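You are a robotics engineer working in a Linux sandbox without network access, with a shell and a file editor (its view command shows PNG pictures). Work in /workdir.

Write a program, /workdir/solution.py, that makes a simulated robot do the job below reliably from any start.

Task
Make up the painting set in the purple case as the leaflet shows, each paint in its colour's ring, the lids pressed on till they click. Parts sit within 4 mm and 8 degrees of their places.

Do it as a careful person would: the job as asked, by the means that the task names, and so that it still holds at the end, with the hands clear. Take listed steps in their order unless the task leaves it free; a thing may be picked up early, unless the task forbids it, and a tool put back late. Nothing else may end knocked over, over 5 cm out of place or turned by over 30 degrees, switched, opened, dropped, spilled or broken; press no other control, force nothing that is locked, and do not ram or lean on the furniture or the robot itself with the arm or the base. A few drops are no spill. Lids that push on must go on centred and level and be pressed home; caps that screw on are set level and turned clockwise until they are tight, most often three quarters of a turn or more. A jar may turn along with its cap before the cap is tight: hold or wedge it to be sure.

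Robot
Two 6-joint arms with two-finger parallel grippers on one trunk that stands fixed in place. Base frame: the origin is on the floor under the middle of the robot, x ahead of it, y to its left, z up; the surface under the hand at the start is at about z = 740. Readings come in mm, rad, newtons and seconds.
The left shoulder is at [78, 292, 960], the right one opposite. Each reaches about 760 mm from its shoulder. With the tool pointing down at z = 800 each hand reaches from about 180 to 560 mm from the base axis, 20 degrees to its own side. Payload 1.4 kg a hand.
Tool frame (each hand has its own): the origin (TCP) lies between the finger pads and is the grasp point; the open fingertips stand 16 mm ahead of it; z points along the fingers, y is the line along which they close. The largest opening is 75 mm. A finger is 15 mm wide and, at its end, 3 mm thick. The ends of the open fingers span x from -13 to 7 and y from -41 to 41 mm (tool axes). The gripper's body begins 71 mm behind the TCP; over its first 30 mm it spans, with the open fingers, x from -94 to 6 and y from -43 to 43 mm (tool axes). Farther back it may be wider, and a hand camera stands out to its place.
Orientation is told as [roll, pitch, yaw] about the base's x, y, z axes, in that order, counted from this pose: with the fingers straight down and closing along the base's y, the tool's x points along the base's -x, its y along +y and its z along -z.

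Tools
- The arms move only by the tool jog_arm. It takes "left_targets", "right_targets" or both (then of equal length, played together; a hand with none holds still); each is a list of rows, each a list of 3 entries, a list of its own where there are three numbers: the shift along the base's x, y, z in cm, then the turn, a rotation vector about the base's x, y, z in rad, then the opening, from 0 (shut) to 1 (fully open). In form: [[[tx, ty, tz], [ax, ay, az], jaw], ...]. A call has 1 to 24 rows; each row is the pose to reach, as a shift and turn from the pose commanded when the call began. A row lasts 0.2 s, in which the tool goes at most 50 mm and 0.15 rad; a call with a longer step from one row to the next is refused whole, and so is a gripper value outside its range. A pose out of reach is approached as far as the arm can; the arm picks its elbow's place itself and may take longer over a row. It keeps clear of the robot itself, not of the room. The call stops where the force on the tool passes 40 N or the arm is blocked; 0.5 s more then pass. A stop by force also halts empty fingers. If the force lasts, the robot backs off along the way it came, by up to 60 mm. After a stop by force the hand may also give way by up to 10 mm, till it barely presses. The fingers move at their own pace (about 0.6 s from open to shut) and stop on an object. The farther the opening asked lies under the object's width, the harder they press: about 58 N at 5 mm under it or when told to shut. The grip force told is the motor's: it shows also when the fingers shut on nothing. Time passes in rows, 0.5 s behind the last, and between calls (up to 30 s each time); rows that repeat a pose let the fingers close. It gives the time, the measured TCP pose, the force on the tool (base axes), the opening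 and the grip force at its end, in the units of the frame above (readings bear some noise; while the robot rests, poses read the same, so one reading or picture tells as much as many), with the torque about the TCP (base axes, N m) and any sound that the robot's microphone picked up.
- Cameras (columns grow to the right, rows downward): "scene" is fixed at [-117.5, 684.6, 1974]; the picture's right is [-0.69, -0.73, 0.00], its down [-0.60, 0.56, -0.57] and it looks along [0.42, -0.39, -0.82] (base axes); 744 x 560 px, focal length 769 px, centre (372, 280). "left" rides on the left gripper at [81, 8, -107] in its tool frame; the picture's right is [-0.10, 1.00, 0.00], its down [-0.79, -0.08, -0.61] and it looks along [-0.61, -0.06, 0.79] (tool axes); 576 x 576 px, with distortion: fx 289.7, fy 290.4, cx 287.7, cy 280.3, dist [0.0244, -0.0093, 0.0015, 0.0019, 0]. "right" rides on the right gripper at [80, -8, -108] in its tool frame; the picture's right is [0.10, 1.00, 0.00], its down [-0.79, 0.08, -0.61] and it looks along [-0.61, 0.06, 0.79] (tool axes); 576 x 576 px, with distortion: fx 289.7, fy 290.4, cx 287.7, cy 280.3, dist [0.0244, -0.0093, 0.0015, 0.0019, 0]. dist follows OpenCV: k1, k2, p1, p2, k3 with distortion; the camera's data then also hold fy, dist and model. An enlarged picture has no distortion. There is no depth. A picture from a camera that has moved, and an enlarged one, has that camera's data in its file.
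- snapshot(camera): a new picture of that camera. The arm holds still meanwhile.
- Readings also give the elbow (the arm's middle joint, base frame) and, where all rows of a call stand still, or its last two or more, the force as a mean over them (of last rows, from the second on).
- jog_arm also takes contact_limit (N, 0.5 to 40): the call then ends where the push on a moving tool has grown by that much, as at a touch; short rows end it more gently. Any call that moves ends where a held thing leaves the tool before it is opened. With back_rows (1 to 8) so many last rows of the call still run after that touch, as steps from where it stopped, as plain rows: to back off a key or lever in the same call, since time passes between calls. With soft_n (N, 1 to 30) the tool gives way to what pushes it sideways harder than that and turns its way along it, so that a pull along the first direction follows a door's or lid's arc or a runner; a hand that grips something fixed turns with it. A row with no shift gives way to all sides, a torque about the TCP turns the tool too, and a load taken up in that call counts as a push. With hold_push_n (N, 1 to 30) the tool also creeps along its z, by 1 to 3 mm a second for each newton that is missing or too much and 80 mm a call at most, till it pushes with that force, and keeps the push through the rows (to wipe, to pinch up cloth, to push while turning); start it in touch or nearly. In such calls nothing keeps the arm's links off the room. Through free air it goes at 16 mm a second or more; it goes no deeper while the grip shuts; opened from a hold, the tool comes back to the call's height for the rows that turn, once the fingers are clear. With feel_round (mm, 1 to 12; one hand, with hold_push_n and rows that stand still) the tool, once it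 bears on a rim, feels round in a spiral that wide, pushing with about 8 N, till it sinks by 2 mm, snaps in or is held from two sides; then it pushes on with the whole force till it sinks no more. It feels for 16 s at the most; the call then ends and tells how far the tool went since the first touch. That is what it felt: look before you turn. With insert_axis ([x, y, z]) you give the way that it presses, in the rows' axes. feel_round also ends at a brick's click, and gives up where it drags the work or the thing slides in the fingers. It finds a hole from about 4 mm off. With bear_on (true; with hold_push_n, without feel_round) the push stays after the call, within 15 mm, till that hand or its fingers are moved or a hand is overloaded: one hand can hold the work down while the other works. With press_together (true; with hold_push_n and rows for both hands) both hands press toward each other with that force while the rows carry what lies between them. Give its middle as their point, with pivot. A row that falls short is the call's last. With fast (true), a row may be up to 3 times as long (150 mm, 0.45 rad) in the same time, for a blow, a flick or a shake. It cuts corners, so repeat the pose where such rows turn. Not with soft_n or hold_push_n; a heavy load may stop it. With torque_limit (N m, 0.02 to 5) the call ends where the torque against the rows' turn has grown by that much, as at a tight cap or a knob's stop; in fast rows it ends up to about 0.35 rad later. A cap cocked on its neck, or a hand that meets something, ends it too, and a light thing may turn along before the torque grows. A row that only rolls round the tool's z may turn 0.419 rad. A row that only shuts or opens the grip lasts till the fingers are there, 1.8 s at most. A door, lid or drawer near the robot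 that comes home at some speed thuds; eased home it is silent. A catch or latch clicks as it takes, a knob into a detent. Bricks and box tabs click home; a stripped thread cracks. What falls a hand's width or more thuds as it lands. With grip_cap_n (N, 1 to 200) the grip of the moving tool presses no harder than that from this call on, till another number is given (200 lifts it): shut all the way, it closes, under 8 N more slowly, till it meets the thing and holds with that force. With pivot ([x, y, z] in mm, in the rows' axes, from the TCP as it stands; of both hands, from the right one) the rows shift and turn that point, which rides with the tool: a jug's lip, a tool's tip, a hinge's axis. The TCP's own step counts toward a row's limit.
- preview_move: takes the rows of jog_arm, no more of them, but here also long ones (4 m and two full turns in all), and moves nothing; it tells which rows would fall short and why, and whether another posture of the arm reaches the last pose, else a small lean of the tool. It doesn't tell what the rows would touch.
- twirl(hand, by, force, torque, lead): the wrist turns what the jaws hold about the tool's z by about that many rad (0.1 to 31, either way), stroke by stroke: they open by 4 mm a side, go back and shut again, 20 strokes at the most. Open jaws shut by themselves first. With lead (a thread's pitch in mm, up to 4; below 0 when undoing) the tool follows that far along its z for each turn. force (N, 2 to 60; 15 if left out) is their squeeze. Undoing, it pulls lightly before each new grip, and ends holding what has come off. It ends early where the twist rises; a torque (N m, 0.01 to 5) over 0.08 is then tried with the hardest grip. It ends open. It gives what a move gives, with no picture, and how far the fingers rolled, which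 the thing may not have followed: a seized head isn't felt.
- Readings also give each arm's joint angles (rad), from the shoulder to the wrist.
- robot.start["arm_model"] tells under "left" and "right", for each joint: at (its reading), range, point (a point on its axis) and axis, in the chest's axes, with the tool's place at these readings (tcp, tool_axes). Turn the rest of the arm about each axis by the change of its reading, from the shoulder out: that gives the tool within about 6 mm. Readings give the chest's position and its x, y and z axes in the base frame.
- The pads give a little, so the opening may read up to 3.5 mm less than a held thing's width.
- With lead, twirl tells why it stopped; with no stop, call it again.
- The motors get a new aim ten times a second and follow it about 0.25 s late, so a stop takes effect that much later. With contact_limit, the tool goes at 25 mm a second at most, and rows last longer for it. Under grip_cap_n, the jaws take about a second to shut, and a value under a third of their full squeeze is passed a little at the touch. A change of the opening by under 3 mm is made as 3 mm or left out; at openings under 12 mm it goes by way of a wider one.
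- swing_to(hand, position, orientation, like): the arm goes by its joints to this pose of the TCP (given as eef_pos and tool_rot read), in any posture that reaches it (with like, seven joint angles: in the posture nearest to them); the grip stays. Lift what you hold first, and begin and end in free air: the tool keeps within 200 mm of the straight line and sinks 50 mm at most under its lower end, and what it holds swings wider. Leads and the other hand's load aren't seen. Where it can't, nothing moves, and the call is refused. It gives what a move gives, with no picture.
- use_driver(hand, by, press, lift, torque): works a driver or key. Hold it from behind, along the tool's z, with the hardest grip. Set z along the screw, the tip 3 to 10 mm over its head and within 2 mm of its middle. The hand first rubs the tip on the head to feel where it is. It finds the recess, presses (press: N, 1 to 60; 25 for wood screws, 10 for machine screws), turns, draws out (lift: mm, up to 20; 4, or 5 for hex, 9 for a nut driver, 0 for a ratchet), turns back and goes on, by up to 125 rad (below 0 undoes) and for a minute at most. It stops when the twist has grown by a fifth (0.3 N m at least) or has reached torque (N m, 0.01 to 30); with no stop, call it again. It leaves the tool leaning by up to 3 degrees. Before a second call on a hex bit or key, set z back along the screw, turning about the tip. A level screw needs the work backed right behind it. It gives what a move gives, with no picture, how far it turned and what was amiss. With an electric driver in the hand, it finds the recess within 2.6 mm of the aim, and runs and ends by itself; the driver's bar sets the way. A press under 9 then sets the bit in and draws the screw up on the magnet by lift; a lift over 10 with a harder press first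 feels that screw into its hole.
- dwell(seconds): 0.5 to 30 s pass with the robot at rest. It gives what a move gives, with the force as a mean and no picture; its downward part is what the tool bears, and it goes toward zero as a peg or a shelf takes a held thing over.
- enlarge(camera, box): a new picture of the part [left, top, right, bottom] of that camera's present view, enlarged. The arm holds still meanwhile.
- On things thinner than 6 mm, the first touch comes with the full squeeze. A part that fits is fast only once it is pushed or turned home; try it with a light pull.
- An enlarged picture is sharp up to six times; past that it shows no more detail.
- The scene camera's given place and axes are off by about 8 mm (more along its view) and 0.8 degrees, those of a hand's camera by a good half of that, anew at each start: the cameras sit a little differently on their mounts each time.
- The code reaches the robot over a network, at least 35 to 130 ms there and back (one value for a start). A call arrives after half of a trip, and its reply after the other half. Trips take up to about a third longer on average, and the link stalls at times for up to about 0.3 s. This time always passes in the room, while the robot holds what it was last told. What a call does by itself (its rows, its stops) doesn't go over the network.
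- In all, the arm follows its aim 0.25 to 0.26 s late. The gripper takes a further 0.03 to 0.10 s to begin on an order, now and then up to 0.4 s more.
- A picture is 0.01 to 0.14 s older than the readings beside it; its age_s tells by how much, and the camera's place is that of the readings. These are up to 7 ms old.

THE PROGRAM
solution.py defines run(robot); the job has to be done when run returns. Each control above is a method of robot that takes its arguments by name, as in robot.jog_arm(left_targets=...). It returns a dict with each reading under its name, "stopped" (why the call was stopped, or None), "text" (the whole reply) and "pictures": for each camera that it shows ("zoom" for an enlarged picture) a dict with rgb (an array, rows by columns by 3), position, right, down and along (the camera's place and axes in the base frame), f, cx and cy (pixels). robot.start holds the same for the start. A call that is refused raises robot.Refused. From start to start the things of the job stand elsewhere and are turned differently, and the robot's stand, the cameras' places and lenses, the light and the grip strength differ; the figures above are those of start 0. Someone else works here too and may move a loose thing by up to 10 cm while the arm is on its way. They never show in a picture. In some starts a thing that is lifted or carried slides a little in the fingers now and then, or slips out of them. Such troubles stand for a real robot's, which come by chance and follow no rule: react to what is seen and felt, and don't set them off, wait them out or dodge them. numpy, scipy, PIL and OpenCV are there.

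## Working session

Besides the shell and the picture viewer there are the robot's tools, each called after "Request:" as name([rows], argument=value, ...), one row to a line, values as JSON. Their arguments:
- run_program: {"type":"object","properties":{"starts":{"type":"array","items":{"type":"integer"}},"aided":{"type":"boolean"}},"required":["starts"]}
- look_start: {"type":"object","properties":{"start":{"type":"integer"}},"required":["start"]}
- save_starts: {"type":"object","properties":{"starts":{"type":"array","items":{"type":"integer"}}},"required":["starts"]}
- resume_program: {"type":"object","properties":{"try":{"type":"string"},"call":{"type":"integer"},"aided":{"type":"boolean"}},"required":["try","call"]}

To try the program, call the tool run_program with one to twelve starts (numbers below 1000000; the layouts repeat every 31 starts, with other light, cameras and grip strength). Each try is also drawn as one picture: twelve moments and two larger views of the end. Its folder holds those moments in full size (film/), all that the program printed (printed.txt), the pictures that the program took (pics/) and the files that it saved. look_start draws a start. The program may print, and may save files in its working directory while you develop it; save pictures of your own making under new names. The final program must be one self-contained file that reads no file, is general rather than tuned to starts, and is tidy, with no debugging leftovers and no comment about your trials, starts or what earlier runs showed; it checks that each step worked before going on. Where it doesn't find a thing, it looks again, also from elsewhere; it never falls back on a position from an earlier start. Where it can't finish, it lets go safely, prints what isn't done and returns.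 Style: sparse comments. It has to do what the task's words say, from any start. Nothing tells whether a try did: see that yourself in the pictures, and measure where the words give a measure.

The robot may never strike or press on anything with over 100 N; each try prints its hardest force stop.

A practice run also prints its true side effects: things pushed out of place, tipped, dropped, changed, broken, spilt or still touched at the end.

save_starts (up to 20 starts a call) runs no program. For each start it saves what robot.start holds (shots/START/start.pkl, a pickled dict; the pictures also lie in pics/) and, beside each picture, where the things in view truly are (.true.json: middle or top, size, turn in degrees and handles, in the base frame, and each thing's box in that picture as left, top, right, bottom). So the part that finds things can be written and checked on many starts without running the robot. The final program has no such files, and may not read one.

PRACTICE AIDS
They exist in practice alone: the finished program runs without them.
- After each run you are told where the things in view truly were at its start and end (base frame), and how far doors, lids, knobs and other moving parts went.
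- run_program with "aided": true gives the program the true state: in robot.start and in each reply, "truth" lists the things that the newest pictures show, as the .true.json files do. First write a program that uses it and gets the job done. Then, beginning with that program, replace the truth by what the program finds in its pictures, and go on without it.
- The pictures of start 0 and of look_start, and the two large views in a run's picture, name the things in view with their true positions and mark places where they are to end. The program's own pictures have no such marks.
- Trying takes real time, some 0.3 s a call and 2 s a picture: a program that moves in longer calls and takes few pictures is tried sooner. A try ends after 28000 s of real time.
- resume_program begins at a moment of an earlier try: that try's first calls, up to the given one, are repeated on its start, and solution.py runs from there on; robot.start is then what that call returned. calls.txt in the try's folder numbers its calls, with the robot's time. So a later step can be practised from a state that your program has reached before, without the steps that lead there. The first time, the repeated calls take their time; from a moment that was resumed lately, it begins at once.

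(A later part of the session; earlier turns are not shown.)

```bash
cd /workdir; cat src/50_rig.py src/55_world.py
```

```text
class Setback(Exception):
    """A step did not turn out as planned."""


class Refusal(Setback):
    pass


class Rig:
    """Moves the arms and takes pictures in true, calibrated coordinates.

    The joints are soft: they stop short of their aim by LAG, and a force is made by aiming past the pose.
    Each joint is brought to a fine pose from one known side, from SLACK away."""
    LAG = np.array([2.8, 8.0, 3.0, 2.0, 3.5, 3.0]) / 1000
    SLACK = np.array([14.0, 26.0, 18.0, 18.0, 14.0, 14.0]) / 1000
    CREEP = np.array([1, 0.6, 0.35, 0.17, 0.05, 0])
    GIVE = 1 / np.array([80.0, 75.0, 80.0, 10.0, 10.0, 10.0]) + FLEX

    def __init__(self, robot):
        self.robot, self.pictures, self.clicks = robot, robot.start["pictures"], 0
        self.take(robot.start)
        self.aim, self.jaw = dict(self.read), dict.fromkeys(SIDE, 75.0)
        self.white = {name: View(picture).white for name, picture in self.pictures.items()}
        self.cal = Calibration({hand: inv(self.read[hand]) @ given_pose(self.pictures[hand]) for hand in SIDE})
        self.way, self.miss = np.ones(6), np.zeros(6)

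    def take(self, state):
        self.state = state
        turns = {hand: Rotation.from_euler("xyz", state[hand + "_tool_rot"]).as_matrix() for hand in SIDE}
        self.read = {hand: pose(state[hand + "_eef_pos"], turns[hand] @ DOWN) for hand in SIDE}

    def order(self, control, arguments):
        try:
            self.take(control(**arguments))
        except self.robot.Refused as refusal:
            raise Refusal(f"a move was refused: {refusal}")
        self.clicks += "snap" in self.state["text"]
        return self.state["stopped"]

    def settle(self, hand, stop=None):
        """Takes the aim back to where the arm stands, as a move that was cut short leaves it unknown."""
        self.aim[hand] = self.read[hand]
        with contextlib.suppress(Refusal):
            self.order(self.robot.swing_to, self.posture(hand, inverse(hand, self.aim[hand])[0]))
        if stop:
            raise Setback(stop)

    def q(self, hand):
        return np.delete(self.state[hand + "_joint angles"], 2)

    def opening(self, hand):
        return self.state[hand + "_opening"]

    def tool(self, hand):
        q = self.q(hand)
        return self.cal.tool(hand, q) @ inv(forward(hand, q)) @ self.read[hand]

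    def sent(self, hand):
        return inverse(hand, self.aim[hand])[0]

    def joints(self, hand, T, least=0.3):
        """Joint angles for tool poses, drawn in to keep `least` mm of reach and the wrist's range, and off the trunk."""
        q, spare = self.cal.joints(hand, T)
        inward = unit((root(hand) - T[..., :3, 3]) * [1, 1, 0])
        shift = inward * (least - spare).clip(0)[..., None] + vec(crowding(forward(hand, q)), 0, 0)
        for _ in range(8):
            q = self.cal.joints(hand, pose(shift) @ T)[0]
            shift = shift + inward * 130 * (q[..., 3:4] - HIGH[3]).clip(0)
        return q.clip(LOW, HIGH)

    @staticmethod
    def posture(hand, q):
        T = forward(hand, q)
        return dict(hand=hand, position=T[:3, 3].tolist(), like=np.insert(q, 2, 0).tolist(),
                    orientation=Rotation.from_matrix(T[:3, :3] @ DOWN).as_euler("xyz").tolist())

    def go(self, hand, q):
        """Goes to a posture through free air, row by row where a swing is refused."""
        try:
            stop = self.order(self.robot.swing_to, self.posture(hand, q))
        except Refusal:
            note("SWING REFUSED")  # dev
            return self.play(hand, np.linspace(self.sent(hand), q, 16))
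        self.aim[hand] = forward(hand, q)
        if stop:
            self.settle(hand, stop)

    def play(self, hand, rows, jaws=None, **options):
        """Goes through rows of joint angles."""
        jaws = np.broadcast_to(self.jaw[hand] if jaws is None else jaws, len(rows)).clip(0, 75)
        todo = list(zip(forward(hand, np.clip(rows, LOW, HIGH)), jaws))
        while todo:
            first, aim, targets = self.aim[hand], self.aim[hand], []
            while todo and len(targets) < 24 and norm(between(first, aim)[3:]) < 2.3:
                x, self.jaw[hand] = between(aim, todo[0][0]), todo[0][1]
                steps = int(max(norm(x[:3]) / 49.5, norm(x[3:]) / 0.145)) + 1
                aim, todo = nudged(aim, x / steps), todo[steps == 1:]
                x = between(first, aim)
                targets.append([(x[:3] / 10).tolist(), x[3:].tolist(), float(self.jaw[hand] / 75)])
            stop = self.order(self.robot.jog_arm, {hand + "_targets": targets, **options})
            self.aim[hand] = aim
            if stop or "out of reach" in self.state["text"]:
                note("STOP" if stop else "OUT OF REACH", self.state["text"][-200:])  # dev
                self.settle(hand, stop)

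    def route(self, hand, stations, step):
        """Rows from the present command through true tool poses, eased in and out at each."""
        rows, share = [self.sent(hand)], np.linspace(0, 1, 41)
        stations = [self.tool(hand)] + list(stations)
        room = [np.clip(self.cal.joints(hand, T)[1], 0.3, 12) for T in stations]
        room[1:-1] = np.maximum(room[1:-1], min(room[0], room[-1]) + 2)
        for A, B, ends in zip(stations, stations[1:], zip(room, room[1:])):
            q = self.joints(hand, sweep(hand, A, B, len(share)), np.interp(share, (0, 1), ends))
            lead = np.where((len(rows) == 1) & (abs(q[20] - q[0]) > 0.005), np.sign(q[20] - q[0]) * self.LAG, rows[-1] - q[0])
            q = (q + (1 - share[:, None]) ** 2 * lead).clip(LOW, HIGH)
            dense = forward(hand, q)
            moves = np.array([between(S, T) for S, T in zip(dense, dense[1:])])
            cost = np.max([norm(moves[:, :3]) / step, norm(moves[:, 3:]) / 0.14, abs(np.diff(q, axis=0)).max(1) / 0.18], 0)
            cost = np.r_[0, np.cumsum(cost + 1e-6)]
            k = np.arange(int(cost[-1] + 2.2)) + 0.5
            marks = np.cumsum(np.minimum(np.minimum(k, k[::-1]) / 2.2, 1))
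            rows += list(vec(*[np.interp(marks / marks[-1] * cost[-1], cost, c) for c in q.T]))
        return np.array(rows[1:])

    def move(self, hand, *stations, jaw=None, step=45.0, rest=0):
        rows = self.route(hand, stations, step)
        self.play(hand, np.r_[rows, np.tile(rows[-1], (rest, 1))], jaw)

    def arrive(self, hand, *stations, jaw=None, step=45.0):
        """Creeps onto the last pose from the sides that a descent from there keeps, and notes what it misses."""
        q = self.joints(hand, raised(stations[-1], np.array([0, -10])))
        self.way = np.where(q[1] - q[0] < -0.002, -1, 1)
        rows = self.route(hand, stations, step)
        blend = np.linspace(0, 1, min(len(rows), 4) + 1)[1:, None]
        rows[-len(blend):] += blend * self.way * (self.LAG - self.SLACK)
        self.play(hand, np.r_[rows, q[0] + self.way * (self.LAG - self.SLACK * self.CREEP[:, None])], jaw)
        self.miss = between(self.tool(hand), self.cal.tool(hand, q[0])) * [0.7, 0.7, 0.7, 0, 0, 0]

    def descent(self, hand, T, top):
        """Rows that come straight down onto T from `top` mm above it, after `arrive`."""
        heights = np.r_[top + np.array([0, 0, -0.5, -1.5, -3]), np.linspace(top - 5, 2, max(int(top / 9), 1) + 1), 0.5, 0]
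        fade = np.r_[1, self.CREEP, np.zeros(len(heights))][:len(heights), None]
        return self.joints(hand, raised(nudged(T, self.miss), heights)) + self.way * (self.LAG - self.SLACK * fade)

    def led(self, rows):
        """Rows that go on from a descent, each joint led by its lag in the way that it turns."""
        way, out = self.way, []
        for before, q in zip(rows, rows[1:]):
            way = np.where(abs(q - before) > 0.002, np.sign(q - before), way)
            out.append(q + way * self.LAG)
        return np.array(out)

    def push(self, hand, q, point, force):
        """The change of aim that makes a point of the tool bear on things with this force, in N."""
        q = q[..., None, :]
        lever = (forward(hand, q + 1e-4 * np.eye(6)) - forward(hand, q)) @ np.r_[point, 1] / 0.1
        return self.GIVE * (lever[..., :3] @ force[..., None])[..., 0]

    def grip(self, hand, force):
        """Shuts the fingers with the aim taken back to where the arm stands, as their motion frees its joints."""
        self.play(hand, [inverse(hand, self.read[hand])[0]] * 2, [self.jaw[hand], 0], grip_cap_n=force)

    def look(self, name, box=None):
        height, width = self.pictures[name]["rgb"].shape[:2]
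        reply = self.robot.enlarge(camera=name, box=[float(b) for b in (box or (0, 0, width, height))])
        view = View(reply["pictures"]["zoom"], name, self.white[name])
        self.white[name] = view.white
        if name == "scene":
            for hand in SIDE:
                hide_arm(view, self.cal.camera(view), self.cal.base(hand) @ np.array(links(hand, self.q(hand))))
        else:
            view.q, view.opening = self.q(name), self.opening(name)
            self.read[name] = view.given @ inv(self.cal.mounts[name])
            hide_gripper(view, self.cal.mount(name), 1.5)
        return view

    def look_at(self, name, points):
        """An enlarged picture that takes in these points."""
        p = self.pictures[name]
        cam = nudged(given_pose(p), self.cal.of("scene")) if name == "scene" else \
            self.tool(name) @ self.cal.mount(name)
        v = apply(inv(cam), points)
        size = np.array(p["rgb"].shape[1::-1])
        u = (p["f"] * v[:, :2] / np.maximum(v[:, 2:], 1) + [p["cx"], p["cy"]]).clip(0, size)
        half = size / 2 * max((np.ptp(u, axis=0) / size).max(), 1 / 6)
        middle = ((u.max(0) + u.min(0)) / 2).clip(half, size - half)
        return self.look(name, [*(middle - half), *(middle + half)])


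COUNTS = {"lid": len(PAINTS), "brush": len(SLOTS)}
LID_ON, BRUSH_REST = FLOOR + 20.5, 12.0


def home(model, place):
    """Where a part ends, in the case's frame."""
    return flat(*{**FIGURES, **PAINTS, **SLOTS}[place], 0, LID_ON if model.name == "lid" else FLOOR)


class Part:
    """`pose` is None while it is not known where the part lies; `near` is where it was last."""

    def __init__(self, model):
        self.model, self.pose, self.place, self.near = model, None, None, None
        self.setbacks, self.tried = 0, []

    def lose(self):
        if self.pose is not None:
            self.near, self.pose, self.place = self.xy, None, None

    @property
    def xy(self):
        return self.pose[:2, 3]

    @property
    def range(self):
        return min(norm(self.xy - root(hand)[:2]) for hand in SIDE)

    def wariness(self, T):
        """A cost for tool poses that are turned like those which have failed on this part."""
        return sum(3 * np.exp(10 * ((T[:, :3, :3] * R).sum((1, 2)) - 3)) for R in self.tried)


def level(T):
    return flat(*T[:2, 3], yaw_of(T), T[2, 3])


def rectangle(x0, x1, y0, y1):
    return np.array([[x0, y0, 0], [x1, y0, 0], [x1, y1, 0], [x0, y1, 0]], float)


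def disc(radius):
    n = int(radius)
    return (norm(vec(*np.mgrid[-n:n + 1, -n:n + 1])) <= radius).astype(np.uint8)


class World:
    """The table as seen so far: its bare places, the leaflet, the brushes' rest and the parts."""
    LOW, HIGH, CELL = np.array([0.0, -800.0]), np.array([1100.0, 900.0]), 2.0

    def __init__(self, cal):
        self.cal, self.rests, self.leaflet = cal, {}, None
        self.kit = [Part(model) for name, model in MODELS.items() for _ in range(COUNTS.get(name, 1))]
        self.grid = vec(*np.meshgrid(*[np.arange(a, b, self.CELL) for a, b in zip(self.LOW, self.HIGH)]))
        self.seen, self.green, self.pale, self.dark = np.zeros((4,) + self.grid.shape[:2], bool)
        self.mat = np.zeros(self.grid.shape[:2], np.float32)

    @property
    def parts(self):
        return [p for p in self.kit if p.pose is not None]

    def cell(self, P):
        return (P[..., :2] - self.LOW) / self.CELL

    def on_case(self, P, margin=0.0):
        case = self.cal.case()
        return (abs((P[..., :2] - case[:2, 3]) @ case[:2, :2]) < [160 + margin, 104 + margin]).all(-1)

    def behind_leaflet(self, P):
        if self.leaflet is None:
            return np.full(P.shape[:-1], -1.0)
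        Q = (P[..., :2] - self.leaflet[:2, 3]) @ self.leaflet[:2, :2]
        return np.where(abs(Q[..., 1]) < 225, Q[..., 0], -1.0)

    def chart(self, view, cam):
        logs, shown, P = view.plan_view(cam, TABLE, self.LOW, self.HIGH, self.CELL)
        shown &= norm(P[..., :2] - cam[:2, 3]) < 2.2 * (cam[2, 3] - TABLE)
        light, plain = logs.mean(-1) - view.light, abs(greenness(logs) - 0.02) < 0.065
        self.seen |= shown
        self.green |= shown & table_green(logs)
        self.pale |= shown & plain & (light > -0.7)
        self.dark |= shown & plain & (light < -0.8)
        dark = cv2.morphologyEx((self.dark & ~self.green).astype(np.float32), cv2.MORPH_OPEN, disc(5))
        self.mat = 3 * cv2.morphologyEx(dark, cv2.MORPH_CLOSE, disc(20))

    def unseen(self, xy):
        """How many cells round a spot have not shown in any picture."""
        return (~self.seen & (norm(self.grid - xy) < 150)).sum()

    def find_leaflet(self):
        """Its foot is the long border between the table and paper behind the case."""
        side = (self.pale & ~self.green).astype(np.float32)[::2, ::2] - self.green[::2, ::2]
        P = self.grid[::2, ::2]
        d = P - self.cal.case()[:2, 3]
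        allowed = (d[..., 0] > 120) & (d[..., 0] < 420) & (abs(d[..., 1]) < 160)
        best = 0.45
        for yaw in np.arange(-14, 15, 2) * DEG:
            Q = vec(*np.meshgrid(np.arange(-80, 81, 4), np.arange(-216, 217, 4))) @ rz(yaw)[:2, :2]
            template = (np.sign(Q[..., 0]) * (abs(Q) < [18, 205]).all(-1)).astype(np.float32)
            score = cv2.filter2D(side, -1, template / abs(template).sum()) * allowed
            if score.max() > best:
                best, self.leaflet = score.max(), flat(*P.reshape(-1, 2)[score.argmax()], yaw)

    def grounds(self, model, xy):
        """The heights at which the foot of a part may lie here, the likeliest first."""
        if self.on_case(xy):
            under = [(p.model, self.pose_of(p)) for p in self.parts if p.place]
            return [TABLE + FOAM] + [T[2, 3] + m.height for m, T in under if norm(T[:2, 3] - xy) < 22]
        z = TABLE + float(sample(self.mat, self.cell(xy)[None, None])[0, 0])
        return [TABLE + BRUSH_REST, z] if model.name == "brush" else [z]

    def ground(self, model, T):
        return min(self.grounds(model, T[:2, 3]), key=lambda z: abs(z - T[2, 3]))

    def heights(self, without=None):
        """How high things stand over the table, cell by cell."""
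        H = np.maximum(self.mat, (1.8 * self.behind_leaflet(self.grid)).clip(0, 320).astype(np.float32))

        def draw(T, P, height):
            cv2.fillPoly(H, [np.round(self.cell(apply(T, P)) * 8).astype(np.int32)], float(height), shift=3)

        for T in self.rests.values():
            draw(T, rectangle(-22, 22, -45, 51), 5)
            draw(T, rectangle(-22, 22, -40, -26), 14)
            draw(T, rectangle(-22, 22, 28, 42), 14)
        case = self.cal.case()
        draw(case, rectangle(-160, 160, -104, 104), RIM)
        draw(case, rectangle(-153, 153, -97, 97), FOAM)
        for slot in SLOTS:
            draw(case, lifted(CASE.holes[slot], 0), FLOOR)
        for part in sorted(self.parts, key=lambda p: self.pose_of(p)[2, 3] + p.model.height):
            if part is not without:
                T = self.pose_of(part)
                draw(T, lifted(part.model.rim, 0), T[2, 3] - TABLE + part.model.height + 1)
        return H

    def pose_of(self, part):
        return self.cal.case() @ home(part.model, part.place) if part.place else part.pose

    def clearance(self, H, P):
        """The least height of each set of points over the map H."""
        i = self.cell(P).round().astype(int)
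        under = H[i[..., 1].clip(0, H.shape[0] - 1), i[..., 0].clip(0, H.shape[1] - 1)]
        return (P[..., 2] - TABLE - under).min(-1)

    def bare_spots(self, H, radius):
        bare = cv2.morphologyEx(self.green.astype(np.uint8), cv2.MORPH_CLOSE, disc(16)) & (H == 0)
        room = cv2.distanceTransform(bare.astype(np.uint8), cv2.DIST_L2, 5)[::5, ::5] * self.CELL
        P = self.grid[::5, ::5]
        room[(P[..., 0] > 660) | (abs(P[..., 1]) > 600)] = 0
        spots = []
        while room.max() > radius:
            spots.append(P.reshape(-1, 2)[np.minimum(room, radius + 35).argmax()])
            room[norm(P - spots[-1]) < 45] = 0
        return np.reshape(spots, (-1, 2))

    def loose(self, name=None):
        return [p for p in self.parts if not p.place and name in (None, p.model.name)]

    def lost(self, name=None):
        return [p for p in self.kit if p.pose is None and name in (None, p.model.name)]

    def places(self, name):
        """The places that are ready for such a part."""
        taken = [p.place for p in self.kit if p.model.name == name]
        pots = [p.place for p in self.kit if p.place and p.model.name in PAINTS]
        return [p for p in {"brush": SLOTS, "lid": pots}.get(name, [name]) if p not in taken]

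    def put(self, part, T):
        """Takes note of where a part lies, and of the rest under a brush."""
        part.pose = level(T)
        if part.model.name == "brush" and not self.on_case(part.xy, 20) and T[2, 3] > TABLE + BRUSH_REST - 4:
            self.rests[part] = part.pose

    def absorb(self, fit):
        """Takes a sighting as the known part nearest to it, or as one that was missing."""
        T, name = fit.pose, fit.model.name
        here = [p for p in self.loose() if norm(p.xy - T[:2, 3]) < (30 if p.model is fit.model else 20)]
        same = [p for p in here if p.model is fit.model] + self.lost(name)
        if name not in COUNTS and fit.share > 0.7:
            same += self.loose(name)
        if same:
            for part in here:
                part.lose()
            self.put(same[0], T)
```

```bash
cd /workdir; cat src/57_plan.py src/60_sight.py
```

```text
HEADINGS = np.arange(36) * 10 * DEG
TILTS = np.array([0, 10, 19, 27, 34, 40, 45, 49, 52, 55, 58, 60, -14, -26, -36]) * DEG
PAD = resample(np.array([[5.7, 16.3], [-6.5, 16.3], [-46, -27.5], [5.7, -27.5]]), 0.5)
# A grip is rated with the whole pad and with parts of it, as the hand may stand high or off its mark.
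SPANS = np.array([[-1, 1], [-1, 0.4], [-0.4, 1], [-1.2, 0], [0, 1.2]])
STOPOVER, STRETCHED = 9.0, 8.0
RELEASE = 8.0


def pad_span(tilt, height):
    """From the TCP: the pad's lowest level, and how far back and ahead it reaches within `height` above that."""
    Q = np.insert(PAD, 1, 0, axis=1) @ attitude(0, tilt).T
    low = Q[:, 2].min()
    x = Q[Q[:, 2] <= low + height, 0]
    return low, x.min(), x.max()


def pinch(P, N, back, ahead):
    """For pads from x = back to ahead closing along y: the middle, the width and how askew the contacts push."""
    inside = (P[:, 0] > back) & (P[:, 0] < ahead)
    if inside.sum() < 8:
        return 0.0, 0.0, np.pi
    P, N = P[inside], N[inside]
    touch = [s * P[:, 1] > (s * P[:, 1]).max() - 0.35 for s in (1, -1)]
    width, (a, b) = np.ptp(P[:, 1]), [P[t, 0] for t in touch]
    skew = np.arctan2(max(a.min() - b.max(), b.min() - a.max(), 0), width)
    slope = max(np.arcsin(max(N[t, 0].min(), -N[t, 0].max(), 0)) for t in touch)
    return (P[:, 1].max() + P[:, 1].min()) / 2, width, max(skew, 0.7 * slope)


class Grasps:
    """The ways to hold a part, as arrays; `pose` is the tool in the part's frame."""

    def __init__(self, model):
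        rows = list(self.of_brush() if model.name == "brush" else self.of_upright(model))
        self.pose, self.heading, self.tilt, self.width, self.opening, self.cost = map(np.array, zip(*rows))
        if model.name == "brush":
            self.twins = pose((0, 0, 5)) @ pose(R=ry(np.arange(-6, 7) * 12 * DEG)) @ pose((0, 0, -5))
        else:
            n = model.symmetry or len(HEADINGS)
            self.twins = flat(0, 0, np.arange(n) * 2 * np.pi / n, 0)

    @staticmethod
    def of_brush():
        for i in (9, 27):
            for j, tilt in enumerate(TILTS[:8]):
                low, back, ahead = pad_span(tilt, 4)
                for lean in np.arange(-4, 5) * 12 * DEG:
                    G = pose((0, 0, 5), rz(HEADINGS[i]) @ rx(lean)) @ pose((-(back + ahead) / 2, 0, -3.5 - low),
                                                                          attitude(0, tilt))
                    yield G, i, j, 10.0, 24.0, (lean / 0.5) ** 2

    @staticmethod
    def of_upright(model):
        rim, foot = resample(model.rim, 0.5), 3.0 if model.name == "lid" else 12.0 if model.name in PAINTS else 7.0
        for j, tilt in enumerate(TILTS):
            low, back, ahead = pad_span(tilt, min(model.height - 1.5 - foot, 9))
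            _, far_back, far_ahead = pad_span(tilt, model.height + 2 - foot)
            half = min((ahead - back) / 2, 11)
            middle = back + half
            for i, heading in enumerate(HEADINGS):
                P, N = rim @ rz(heading)[:2, :2], outward(rim) @ rz(heading)[:2, :2]
                options = []
                for shift in np.arange(-9, 10, 1.5) if model.symmetry else (0,):
                    pinches = [pinch(P, N, *span) for span in shift + half * SPANS]
                    askew = np.array([p[2] for p in pinches]) / (DEG * np.array([18, 18, 18, 26, 26]))
                    options.append(((askew ** 2).sum() + (shift / 12) ** 2, shift, *pinches[0][:2]))
                cost, shift, y, width = min(options)
                x = shift - middle
                swept = P[(P[:, 0] > x + far_back - 3) & (P[:, 0] < x + far_ahead + 3), 1]
                if cost < 4:
                    yield (pose(R=rz(heading)) @ pose((x, y, foot - low), attitude(0, tilt)), i, j, width,
                           min(2 * abs(swept - y).max() + 14, 75), cost + 2 * (tilt < 0))


class Move:
    """One pick and place: `grasp` is the tool in the part's frame; `goal` is a pose in the case or on the table."""

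    def __init__(self, hand, grasps, i, goal, place, cost):
        self.hand, self.index, self.goal, self.place, self.cost = hand, i, goal, place, cost
        self.grasp, self.width, self.opening = grasps.pose[i], grasps.width[i], grasps.opening[i]


class Drag:
    """Shut fingertips, GAP mm over a part's top at `grasp` in its frame, bear on it and draw it along by `pull`."""
    GAP, STROKE, FORCE = 4.0, 13.0, 3.0
    index, opening, place = None, 0.0, None

    def __init__(self, hand, grasp, pull, cost):
        self.hand, self.grasp, self.pull, self.cost = hand, grasp, pull, cost


class Planner:
    def __init__(self, world):
        self.world, self.cal = world, world.cal
        self.grasps = {}

    def points(self, hand, T, opening, margin=0.0):
        P, side = hand_points(self.cal.mount(hand))
        spread = (np.asarray(opening)[..., None] * side / 2)[..., None] * T[..., None, :3, 1]
        return apply(T, P) + spread - margin * (side == 0)[:, None] * UP

    def maps(self, part):
        H = self.world.heights(part)
        return H, cv2.dilate(H, disc(1.5)), cv2.dilate(H, disc(4))

    def strain(self, hand, T, opening, maps, margin=2.0):
        """The cost of standing at tool poses: infinite out of reach or in collision.

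        All but the fingers keep `margin` mm over things."""
        shape, T = T.shape[:-2], T.reshape(-1, 4, 4)
        opening, cost = np.broadcast_to(opening, shape).ravel(), np.full(len(T), np.inf)
        q, spare = inverse(hand, inv(self.cal.base(hand)) @ T)
        i = np.flatnonzero((spare > 0.5) & (q > LOW - 0.15).all(1) & (q < HIGH + 0.15).all(1))
        q, spare[i] = self.cal.joints(hand, T[i])
        both = np.array([q, self.cal.joints(hand, raised(T[i], 50))[0]])
        room = np.delete(np.minimum(both - LOW, HIGH - both), 2, axis=2).min((0, 2), initial=9)
        ok = (room > 0.03) & (spare[i] > 0.5) & (q[:, 2] < 2.6) & (crowding(forward(hand, q)) == 0)
        i, room = i[ok], room[ok]
        for k in range(0, len(i), 2000):
            some = i[k:k + 2000]
            P = self.points(hand, T[some], opening[some], margin)
            tight, wide = [self.world.clearance(H, P) for H in maps[1:]]
            cost[some] = np.where(tight < 0, np.inf, 2.0 * (wide < 0) + (2 - tight).clip(0))
        tilt = np.arccos((-T[i, 2, 2]).clip(-1, 1))
        cost[i] += (tilt / 0.75) ** 4 + 4 * (1 - room / 0.25).clip(0) ** 2 + 6 * (1 - spare[i] / 20).clip(0) ** 3
        return cost.reshape(shape)

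    def plan(self, part, places, busy=None, before=None):
        """The first move of the cheapest way into one of the places, by way of the table where need be."""
        model, case, maps = part.model, self.cal.case(), self.maps(part)
        if model.name not in self.grasps:
            self.grasps[model.name] = Grasps(model)
        g = self.grasps[model.name]
        goals = np.concatenate([home(model, place) @ g.twins for place in places])
        around = [H + min(part.pose[2, 3] - self.world.ground(model, part.pose), 0) for H in maps]
        take, leave, target = {}, {}, {}
        for hand in SIDE:
            T = part.pose @ g.pose
            take[hand] = self.strain(hand, T, g.opening, around) + g.cost + 1.0 * (hand != busy) + part.wariness(T)
            if before:
                take[hand] += 8 * ((np.arange(len(T)) != before.index) | (hand != before.hand))
            kinds = np.flatnonzero((g.heading == 0) | bool(model.symmetry))
            T = raised(case @ goals, short_of_home(model))[:, None] @ g.pose[kinds]
            cost = 2 * self.strain(hand, T, g.width[kinds] + (2 if model.name == "brush" else RELEASE), maps, 4)
            tilt = TILTS[g.tilt[kinds]]
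            cost += len(part.tried) * (tilt / 0.5) ** 2 + (tilt / DEG - 48).clip(0)
            leave[hand], target[hand] = np.full(len(g.pose), np.inf), np.zeros((len(g.pose), 2), int)
            if model.symmetry:
                leave[hand][kinds], target[hand][kinds, 0] = cost.min(0), cost.argmin(0)
            else:
                for n, k in enumerate(kinds):
                    alike = g.tilt == g.tilt[k]
                    leave[hand][alike], target[hand][alike, 0] = cost[:, n].min(), cost[:, n].argmin()
                    target[hand][alike, 1] = g.heading[alike]
        moves = []
        for hand in SIDE:
            i = (take[hand] + leave[hand]).argmin()
            k, back = target[hand][i]
            moves.append(Move(hand, g, i, goals[k] @ flat(0, 0, -HEADINGS[back], 0), places[k // len(g.twins)],
                              take[hand][i] + leave[hand][i]))
        if min(m.cost for m in moves) > STOPOVER:
            moves += self.by_table(model, g, maps, take, leave)
        best, easiest = min(moves, key=lambda m: m.cost), min(cost.min() for cost in take.values())
        if model.name != "brush" and easiest > STRETCHED and (part.range > 620 or np.isinf(best.cost)):
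            drag = min((self.drag(hand, part, around) for hand in SIDE), key=lambda m: m.cost + 2 * (m.hand != busy))
            best = drag if drag.cost < easiest + 3 else best
        return best if np.isfinite(best.cost) else None

    def by_table(self, model, g, maps, take, leave):
        spots = self.world.bare_spots(maps[0], model.radius + 12)
        if not len(spots):
            return []
        turned = (np.arange(len(HEADINGS))[:, None] + g.heading) % len(HEADINGS)
        costs = {}
        for hand in SIDE:
            table = np.full((len(spots), len(HEADINGS), len(TILTS)), np.inf, np.float32)
            for j in set(g.tilt):
                alike = np.flatnonzero(g.tilt == j)
                i = alike[g.cost[alike].argmin()]
                T = flat(spots[:, :1], spots[:, 1:], HEADINGS - HEADINGS[g.heading[i]]) @ g.pose[i]
                table[:, :, j] = self.strain(hand, T, g.opening[alike].max(), maps)
            costs[hand] = table[:, turned, g.tilt]
        to_go = dict(leave)
        for _ in range(3):
            onward = np.min([(costs[h] + to_go[h] + g.cost).min(2) for h in SIDE], 0) + STOPOVER
            via = {h: (costs[h] + onward[..., None]).reshape(-1, len(g.pose)) for h in SIDE}
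            to_go = {h: np.minimum(leave[h], via[h].min(0)) for h in SIDE}
        moves = []
        for hand in SIDE:
            total = take[hand] + via[hand].min(0)
            i = total.argmin()
            spot, k = divmod(via[hand][:, i].argmin(), len(HEADINGS))
            moves.append(Move(hand, g, i, flat(*spots[spot], HEADINGS[k]), None, total[i]))
        return moves

    def refuge(self, hand, part, held):
        """The easiest pose on the table in which to set the held part down."""
        maps = self.maps(part)
        spots = self.world.bare_spots(maps[0], part.model.radius + 12)
        goals = np.r_[part.pose[None], flat(spots[:, :1], spots[:, 1:], HEADINGS).reshape(-1, 4, 4)]
        cost = self.strain(hand, goals @ inv(held), RELEASE + 2 * abs(held[1, 3]) + 2 * part.model.radius, maps)
        return goals[np.argmin(cost + norm(goals[:, :2, 3] - part.xy) / 100)]

    def drag(self, hand, part, maps):
        """The best way to draw a part toward an arm, if possible by its far edge. The hand lies on its side."""
        model, inward = part.model, unit((root(hand) - part.pose[:3, 3]) * [1, 1, 0])
        azimuth, slants = np.arctan2(-inward[1], -inward[0]), np.arange(45, 73, 3) * DEG
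        R = np.concatenate([attitude(azimuth + s * np.pi / 2, 0, -s * slants) for s in (1, -1)])
        tips = R[:, :, 2] * 16.3 - R[:, :, 1] * np.sign(R[:, 2:, 1]) * 2.7
        rim, best = lifted(model.rim, 0) @ part.pose[:3, :3].T, Drag(hand, None, None, np.inf)
        for angle, (beyond, doubt) in itertools.product(np.array([0, 25, -25, 50, -50]) * DEG, ((5, 0), (2, 2), (-6, 7))):
            pull = rz(angle) @ inward
            path = pose(np.linspace(0, 3 * Drag.STROKE, 5)[:, None] * pull)
            if self.world.clearance(maps[0], apply(path, part.pose[:3, 3] + 1.15 * rim + 1.5 * UP)).min() < 0:
                continue
            edge = (rim[abs(rim @ np.cross(UP, pull)) < 5] @ -pull).max()
            T = pose(part.pose[:3, 3] + UP * model.height - (edge + beyond) * pull - tips, R)
            cost = self.strain(hand, path[:, None] @ T, 0.0, maps, 4).max(0) + doubt + (angle / 0.5) ** 2 + part.wariness(T)
            if cost.min() < best.cost:
                best = Drag(hand, inv(part.pose) @ raised(T[cost.argmin()], Drag.GAP), pull, cost.min())
        return best


def short_of_home(model):
    """How far above its end a part is let go, so that the fingers stay off the case."""
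    return 3.0 if model.name in FIGURES or model.name == "brush" else 0.0


def body_points(model):
    return np.r_[lifted(model.rim[::2], 0), lifted(model.rim[::2], model.height)]


def in_frame(T, mm, deg):
    """A prior whose spreads are given along the axes of T."""
    M = np.kron(np.eye(2), T[:3, :3])
    return M @ stiffness(mm, deg) @ M.T


class Sight:
    """Keeps the calibration and the world up to date from pictures."""

    def __init__(self, rig, world):
        self.rig, self.cal, self.world = rig, rig.cal, world

    def mask(self, view, cam, bodies):
        """Hides (model, pose) pairs in a copy of the view."""
        view = copy.copy(view)
        view.hidden = view.hidden.copy()
        for model, T in bodies:
            P = apply(T, body_points(model))
            depth = (P - cam[:3, 3]) @ cam[:3, 2]
            if depth.min() > 10:
                view.hide(view.project(cam, P), 1.0 * view.f / depth.mean())
        return view

    def before(self, view, cam, part, T):
        """Hides what stands between the camera and a part at T."""
        view = copy.copy(view)
        view.hidden = view.hidden.copy()
        limit = (T[:3, 3] - cam[:3, 3]) @ cam[:3, 2] - 15
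        top = vec(*np.mgrid[-160:160:33j, -104:104:21j], RIM).reshape(-1, 3)
        for P in [apply(self.cal.case(), top)] + [apply(S, body_points(model)) for model, S in self.bodies(part)]:
            depth = (P - cam[:3, 3]) @ cam[:3, 2]
            P = P[(depth > 10) & (depth < limit)]
            if len(P) > 2 and P[:, 2].max() > T[2, 3]:
                view.hide(view.project(cam, P), 8)
        return view

    def bodies(self, without=None):
        return [(p.model, self.world.pose_of(p)) for p in self.world.parts if p is not without]

    def case_corners(self, margin=25):
        return apply(self.cal.case(), [[x * (160 + margin), y * (104 + margin), FOAM] for x in (-1, 1) for y in (-1, 1)])

    def case(self, view, bodies=(), rough=False):
        """The case's pose as it shows in this view, or None."""
        filled = [p.place for p in self.world.parts if p.place]
        cam = self.cal.camera(view)
        view = self.mask(view, cam, bodies)
        eye = inv(self.cal.case()) @ cam
        if rough:
            eye = align_case_roughly(view, eye, stiffness(20, 4))
        eye, information, good, share = align_case(view, eye, stiffness(10, 3), filled)
        if good < 25 or share < (0.6 if good < 60 else 0.4):
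            note("no case", view.name, good, share)  # dev
            return None
        noise = stiffness(0.05, 0.01) if view.name == "scene" else stiffness(0.5, 0.15)
        surprise = self.cal.learn(view.name, lambda x: inv(self.cal.case(x)) @ self.cal.camera(view, x), eye,
                                  information, noise)
        cam = self.cal.camera(view)
        eye = align_case(view, inv(self.cal.case()) @ cam, stiffness(1.0, 0.25), filled, (4, 3), eye)[0]
        note("case", view.name, good, share, surprise)  # dev
        return cam @ inv(eye)

    def fingers(self, view):
        mount, information = align_fingers(view, self.cal.mount(view.name), (12, 8, 4, 3))
        if information is None:
            return False
        self.cal.learn(view.name, lambda x: self.cal.mount(view.name, x), mount, information, stiffness(0.4, 0.15))
        return True

    def fit_at(self, view, xy, choices, span):
        """The best fit round a spot, at any height that the part may lie at there, or None."""
        model, cam = choices[0][0], self.cal.camera(view)
        prior = FAR_OFF if view.name == "scene" else ASKEW if self.world.on_case(xy, 20) or model.name == "brush" else LYING
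        best = None
        for z in self.world.grounds(model, xy):
            fit = best_fit(view, cam, np.r_[xy, z], choices, span, prior)
            if fit and (best is None or fit.share > best.share + 0.1):
                best = fit
        return best

    def closer(self, view, fit):
        """The same thing, told from its likes in an enlarged picture, or None."""
        view = self.rig.look_at(view.name, apply(fit.pose, body_points(fit.model) * [3, 3, 1]))
        choices = [(fit.model, yaw_of(fit.pose))] if fit.model.name == "brush" else UPRIGHTS
        closer = self.fit_at(view, fit.pose[:2, 3], choices, 16)
        note("closer", fit.model.name, fit.pose[:3, 3], fit.share, closer and (closer.model.name, closer.share))  # dev
        return closer

    def scan(self, view, low, high):
        """Takes in the parts that show on the table between two corners."""
        world = self.world

        def skip(P):
            return world.on_case(P, 6) or world.behind_leaflet(P) > 0

        for fit in detect(view, self.cal.camera(view), low, high, skip, self.fit_at):
            known = any(norm(p.xy - fit.pose[:2, 3]) < 20 for p in world.loose(fit.model.name))
            fit = fit if known or view.name == "scene" else self.closer(view, fit)
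            if fit and not skip(fit.pose[:3, 3]):
                world.absorb(fit)
        note("scan", view.name, "lost", [p.model.name for p in world.lost()])  # dev

    def seek(self, view, part, xy):
        """Looks for one part all round a spot, also on the case and among other things."""
        world, model, eye = self.world, part.model, self.cal.camera(view)[:3, 3]
        for place in world.places(model.name) * (model.name != "lid"):
            if self.seated(view, model, place, 0.65):
                part.pose, part.place = self.cal.case() @ home(model, place), place
                return
        known = [unit(apply(T, UP * m.height) - eye) for m, T in self.bodies() if m is model or m.name not in PAINTS]
        spots = [xy + d for d in itertools.product(np.arange(-150, 151, 50), repeat=2)]
        fits = [self.fit_at(view, spot, turns_of(model), 30) for spot in spots if world.behind_leaflet(spot) < 0]
        fits = [f for f in fits if f and f.model is model]
        for fit in sorted(fits, key=lambda f: -f.share):
            ray = apply(fit.pose, UP * model.height) - eye
            if all(norm(unit(ray) - k) * norm(ray) > 12 for k in known):
                known.append(unit(ray))
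                fit = self.closer(view, fit)
                if fit and fit.model is model:
                    world.put(part, fit.pose)
                    return

    def lying(self, view, part, span=22):
        """The part's pose where it is thought to lie, or None."""
        model, cam = part.model, self.cal.camera(view)
        choices = [(model, yaw_of(part.pose) + a * DEG) for a in ((0, -9, 9) if model.symmetry else (0,))]
        free = self.fit_at(view, part.xy, choices, span)
        if free is None:
            free = Fit(view.about(cam, part.pose[:3, 3], 70), cam, model, part.pose, LYING, (7, 4, 2.5, 1.5, 1))
            if free.share < 0.7:
                return None
        T = flat(*free.pose[:2, 3], yaw_of(free.pose), self.world.ground(model, free.pose))
        fit = Fit(view.about(cam, T[:3, 3], 70), cam, model, T, stiffness([15, 15, 1.5], [0.5, 0.5, 15]), (1.5, 1, 1),
                  free.pose)
        fit = (fit if fit.share > free.share - 0.2 else free).sharpen(view, cam)
        note("lying", model.name, between(part.pose, fit.pose)[:3], fit.pose[2, 3], fit.share, free.share, fit.shown)  # dev
        show(view, cam, fit)  # dev
        return fit.pose if fit.share > 0.5 else None

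    def confirm(self, view, model, T, prior):
        """The pose of a part that is expected at T, or None."""
        cam = self.cal.camera(view)
        fits = [Fit(view, cam, model, T, prior, reaches).sharpen(view, cam) for reaches in ((1,), (3, 2, 1.5, 1))]
        fit = max(fits, key=lambda f: f.crisp + 0.15 * f.share)
        note("confirm", model.name, between(T, fit.pose)[:3], between(T, fit.pose)[3:] / DEG, fit.share, fit.crisp, fit.shown)  # dev
        show(view, cam, fit)  # dev
        return fit.pose if fit.share + fit.crisp > 0.9 else None

    def in_jaws(self, view, part):
        """The pose of the part between the open fingers, or None."""
        view = self.before(view, self.cal.camera(view), part, part.pose)
        T = self.confirm(view, part.model, part.pose, stiffness([2.5, 2.5, 1], [1, 1, 2]))
        return self.lying(view, part, 12) if T is None else T

    def under_lid(self, view, T, lid):
        """The pose of a lid at T, moved to where its pot shows; `lid` is where the held lid is."""
        pot = raised(T, FLOOR - LID_ON)
        colour = min(PAINTS, key=lambda c: norm(apply(self.cal.case(), [*PAINTS[c], 0])[:2] - T[:2, 3]))
        view = self.mask(view, self.cal.camera(view), [(MODELS["lid"], lid)])
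        seen = self.confirm(view, Sunk(MODELS[colour], FOAM - FLOOR + 1), pot, stiffness([1.2, 1.2, 0.7], 0.3))
        return T if seen is None else pose((seen - pot)[:3, 3]) @ T

    def in_hand(self, view, part, held):
        """The part's pose in the tool's frame, looked for about `held`, or None."""
        model, cam = part.model, self.cal.camera(view)
        tool = cam @ inv(self.cal.mount(view.name))
        guess = tool @ held
        view = self.before(view, cam, part, guess)
        near, straight, wide = [in_frame(tool, *s) for s in (([2, 1, 2], [1, 2.5, 2]), ([8, 1, 8], [0.3, 0.3, 1]),
                                                             ([10, 1.5, 10], [3, 15, 8]))]
        fits = [Fit(view, cam, model, guess, prior, reaches).sharpen(view, cam, near)
                for prior, reaches in ((near, (1,)), (straight, (2.5, 1.5, 1)), (near, (2.5, 1.5, 1, 1)))]
        slid = []
        for x, z, pitch in itertools.product((0, -5, 5), (0, -5, 5, 10), (0, -12, 12)):
            start = nudged(guess, np.r_[tool[:3, :3] @ [x, 0, z], tool[:3, 1] * pitch * DEG])
            slid += [Fit(view, cam, model, start, prior, (4, 2.5, 1.5, 1)) for prior in (wide, straight)[:1 + (x == 0)]]
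        for fit in sorted(slid, key=lambda f: -f.share):
            if len(fits) < 8 and all(norm(between(f.pose, fit.pose) * [1, 1, 1, 25, 25, 25]) > 1.2 for f in fits):
                fits.append(fit.sharpen(view, cam, wide))

        def merit(fit):
            x = between(guess, fit.pose)
            return fit.crisp + 0.15 * fit.share - 0.03 * np.log1p(x @ near @ x)

        best = max(fits, key=merit)
        note("in hand", between(guess, best.pose)[:3], between(guess, best.pose)[3:] / DEG, best.share, best.crisp, fits.index(best))  # dev
        show(view, cam, best)  # dev
        return inv(tool) @ best.pose if best.share + best.crisp > 0.8 else None

    def seated(self, view, model, place, share=0.4):
        """Whether such a part shows in this place."""
        cam, T = self.cal.camera(view), self.cal.case() @ home(model, place)
        if model.name == "brush":
            fit = self.bedded(view, cam, T)
        else:
            shown = model if model.name == "lid" else Sunk(model, FOAM - FLOOR + 1)
            fit = Fit(view, cam, shown, T, stiffness([1.5, 1.5, 0.7], 2), (2.5, 1.5, 1))
        off = between(T, fit.pose)
        note("seated", model.name, off[:3], off[3:] / DEG, fit.share, fit.shown)  # dev
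        show(view, cam, fit)  # dev
        return fit.share > share and norm(off[:3]) < 3.5

    @staticmethod
    def bedded(view, cam, T):
        """The best fit of a brush that lies in its slot at T, or with either end up on the foam."""
        shown, prior = Sunk(MODELS["brush"], 4.7), in_frame(T, [0.7, 1.5, 0.5], [0.5, 1, 0.3])
        fits = [Fit(view, cam, shown, T @ pose((0, 4 * up, 4 * abs(up)), rx(3.7 * up * DEG)), prior, (2.5, 1.5, 1))
                for up in (0, 1, -1)]
        return max(fits, key=lambda f: f.sharpen(view, cam).crisp + 0.3 * f.share + 0.06 * (f is fits[0]))
```

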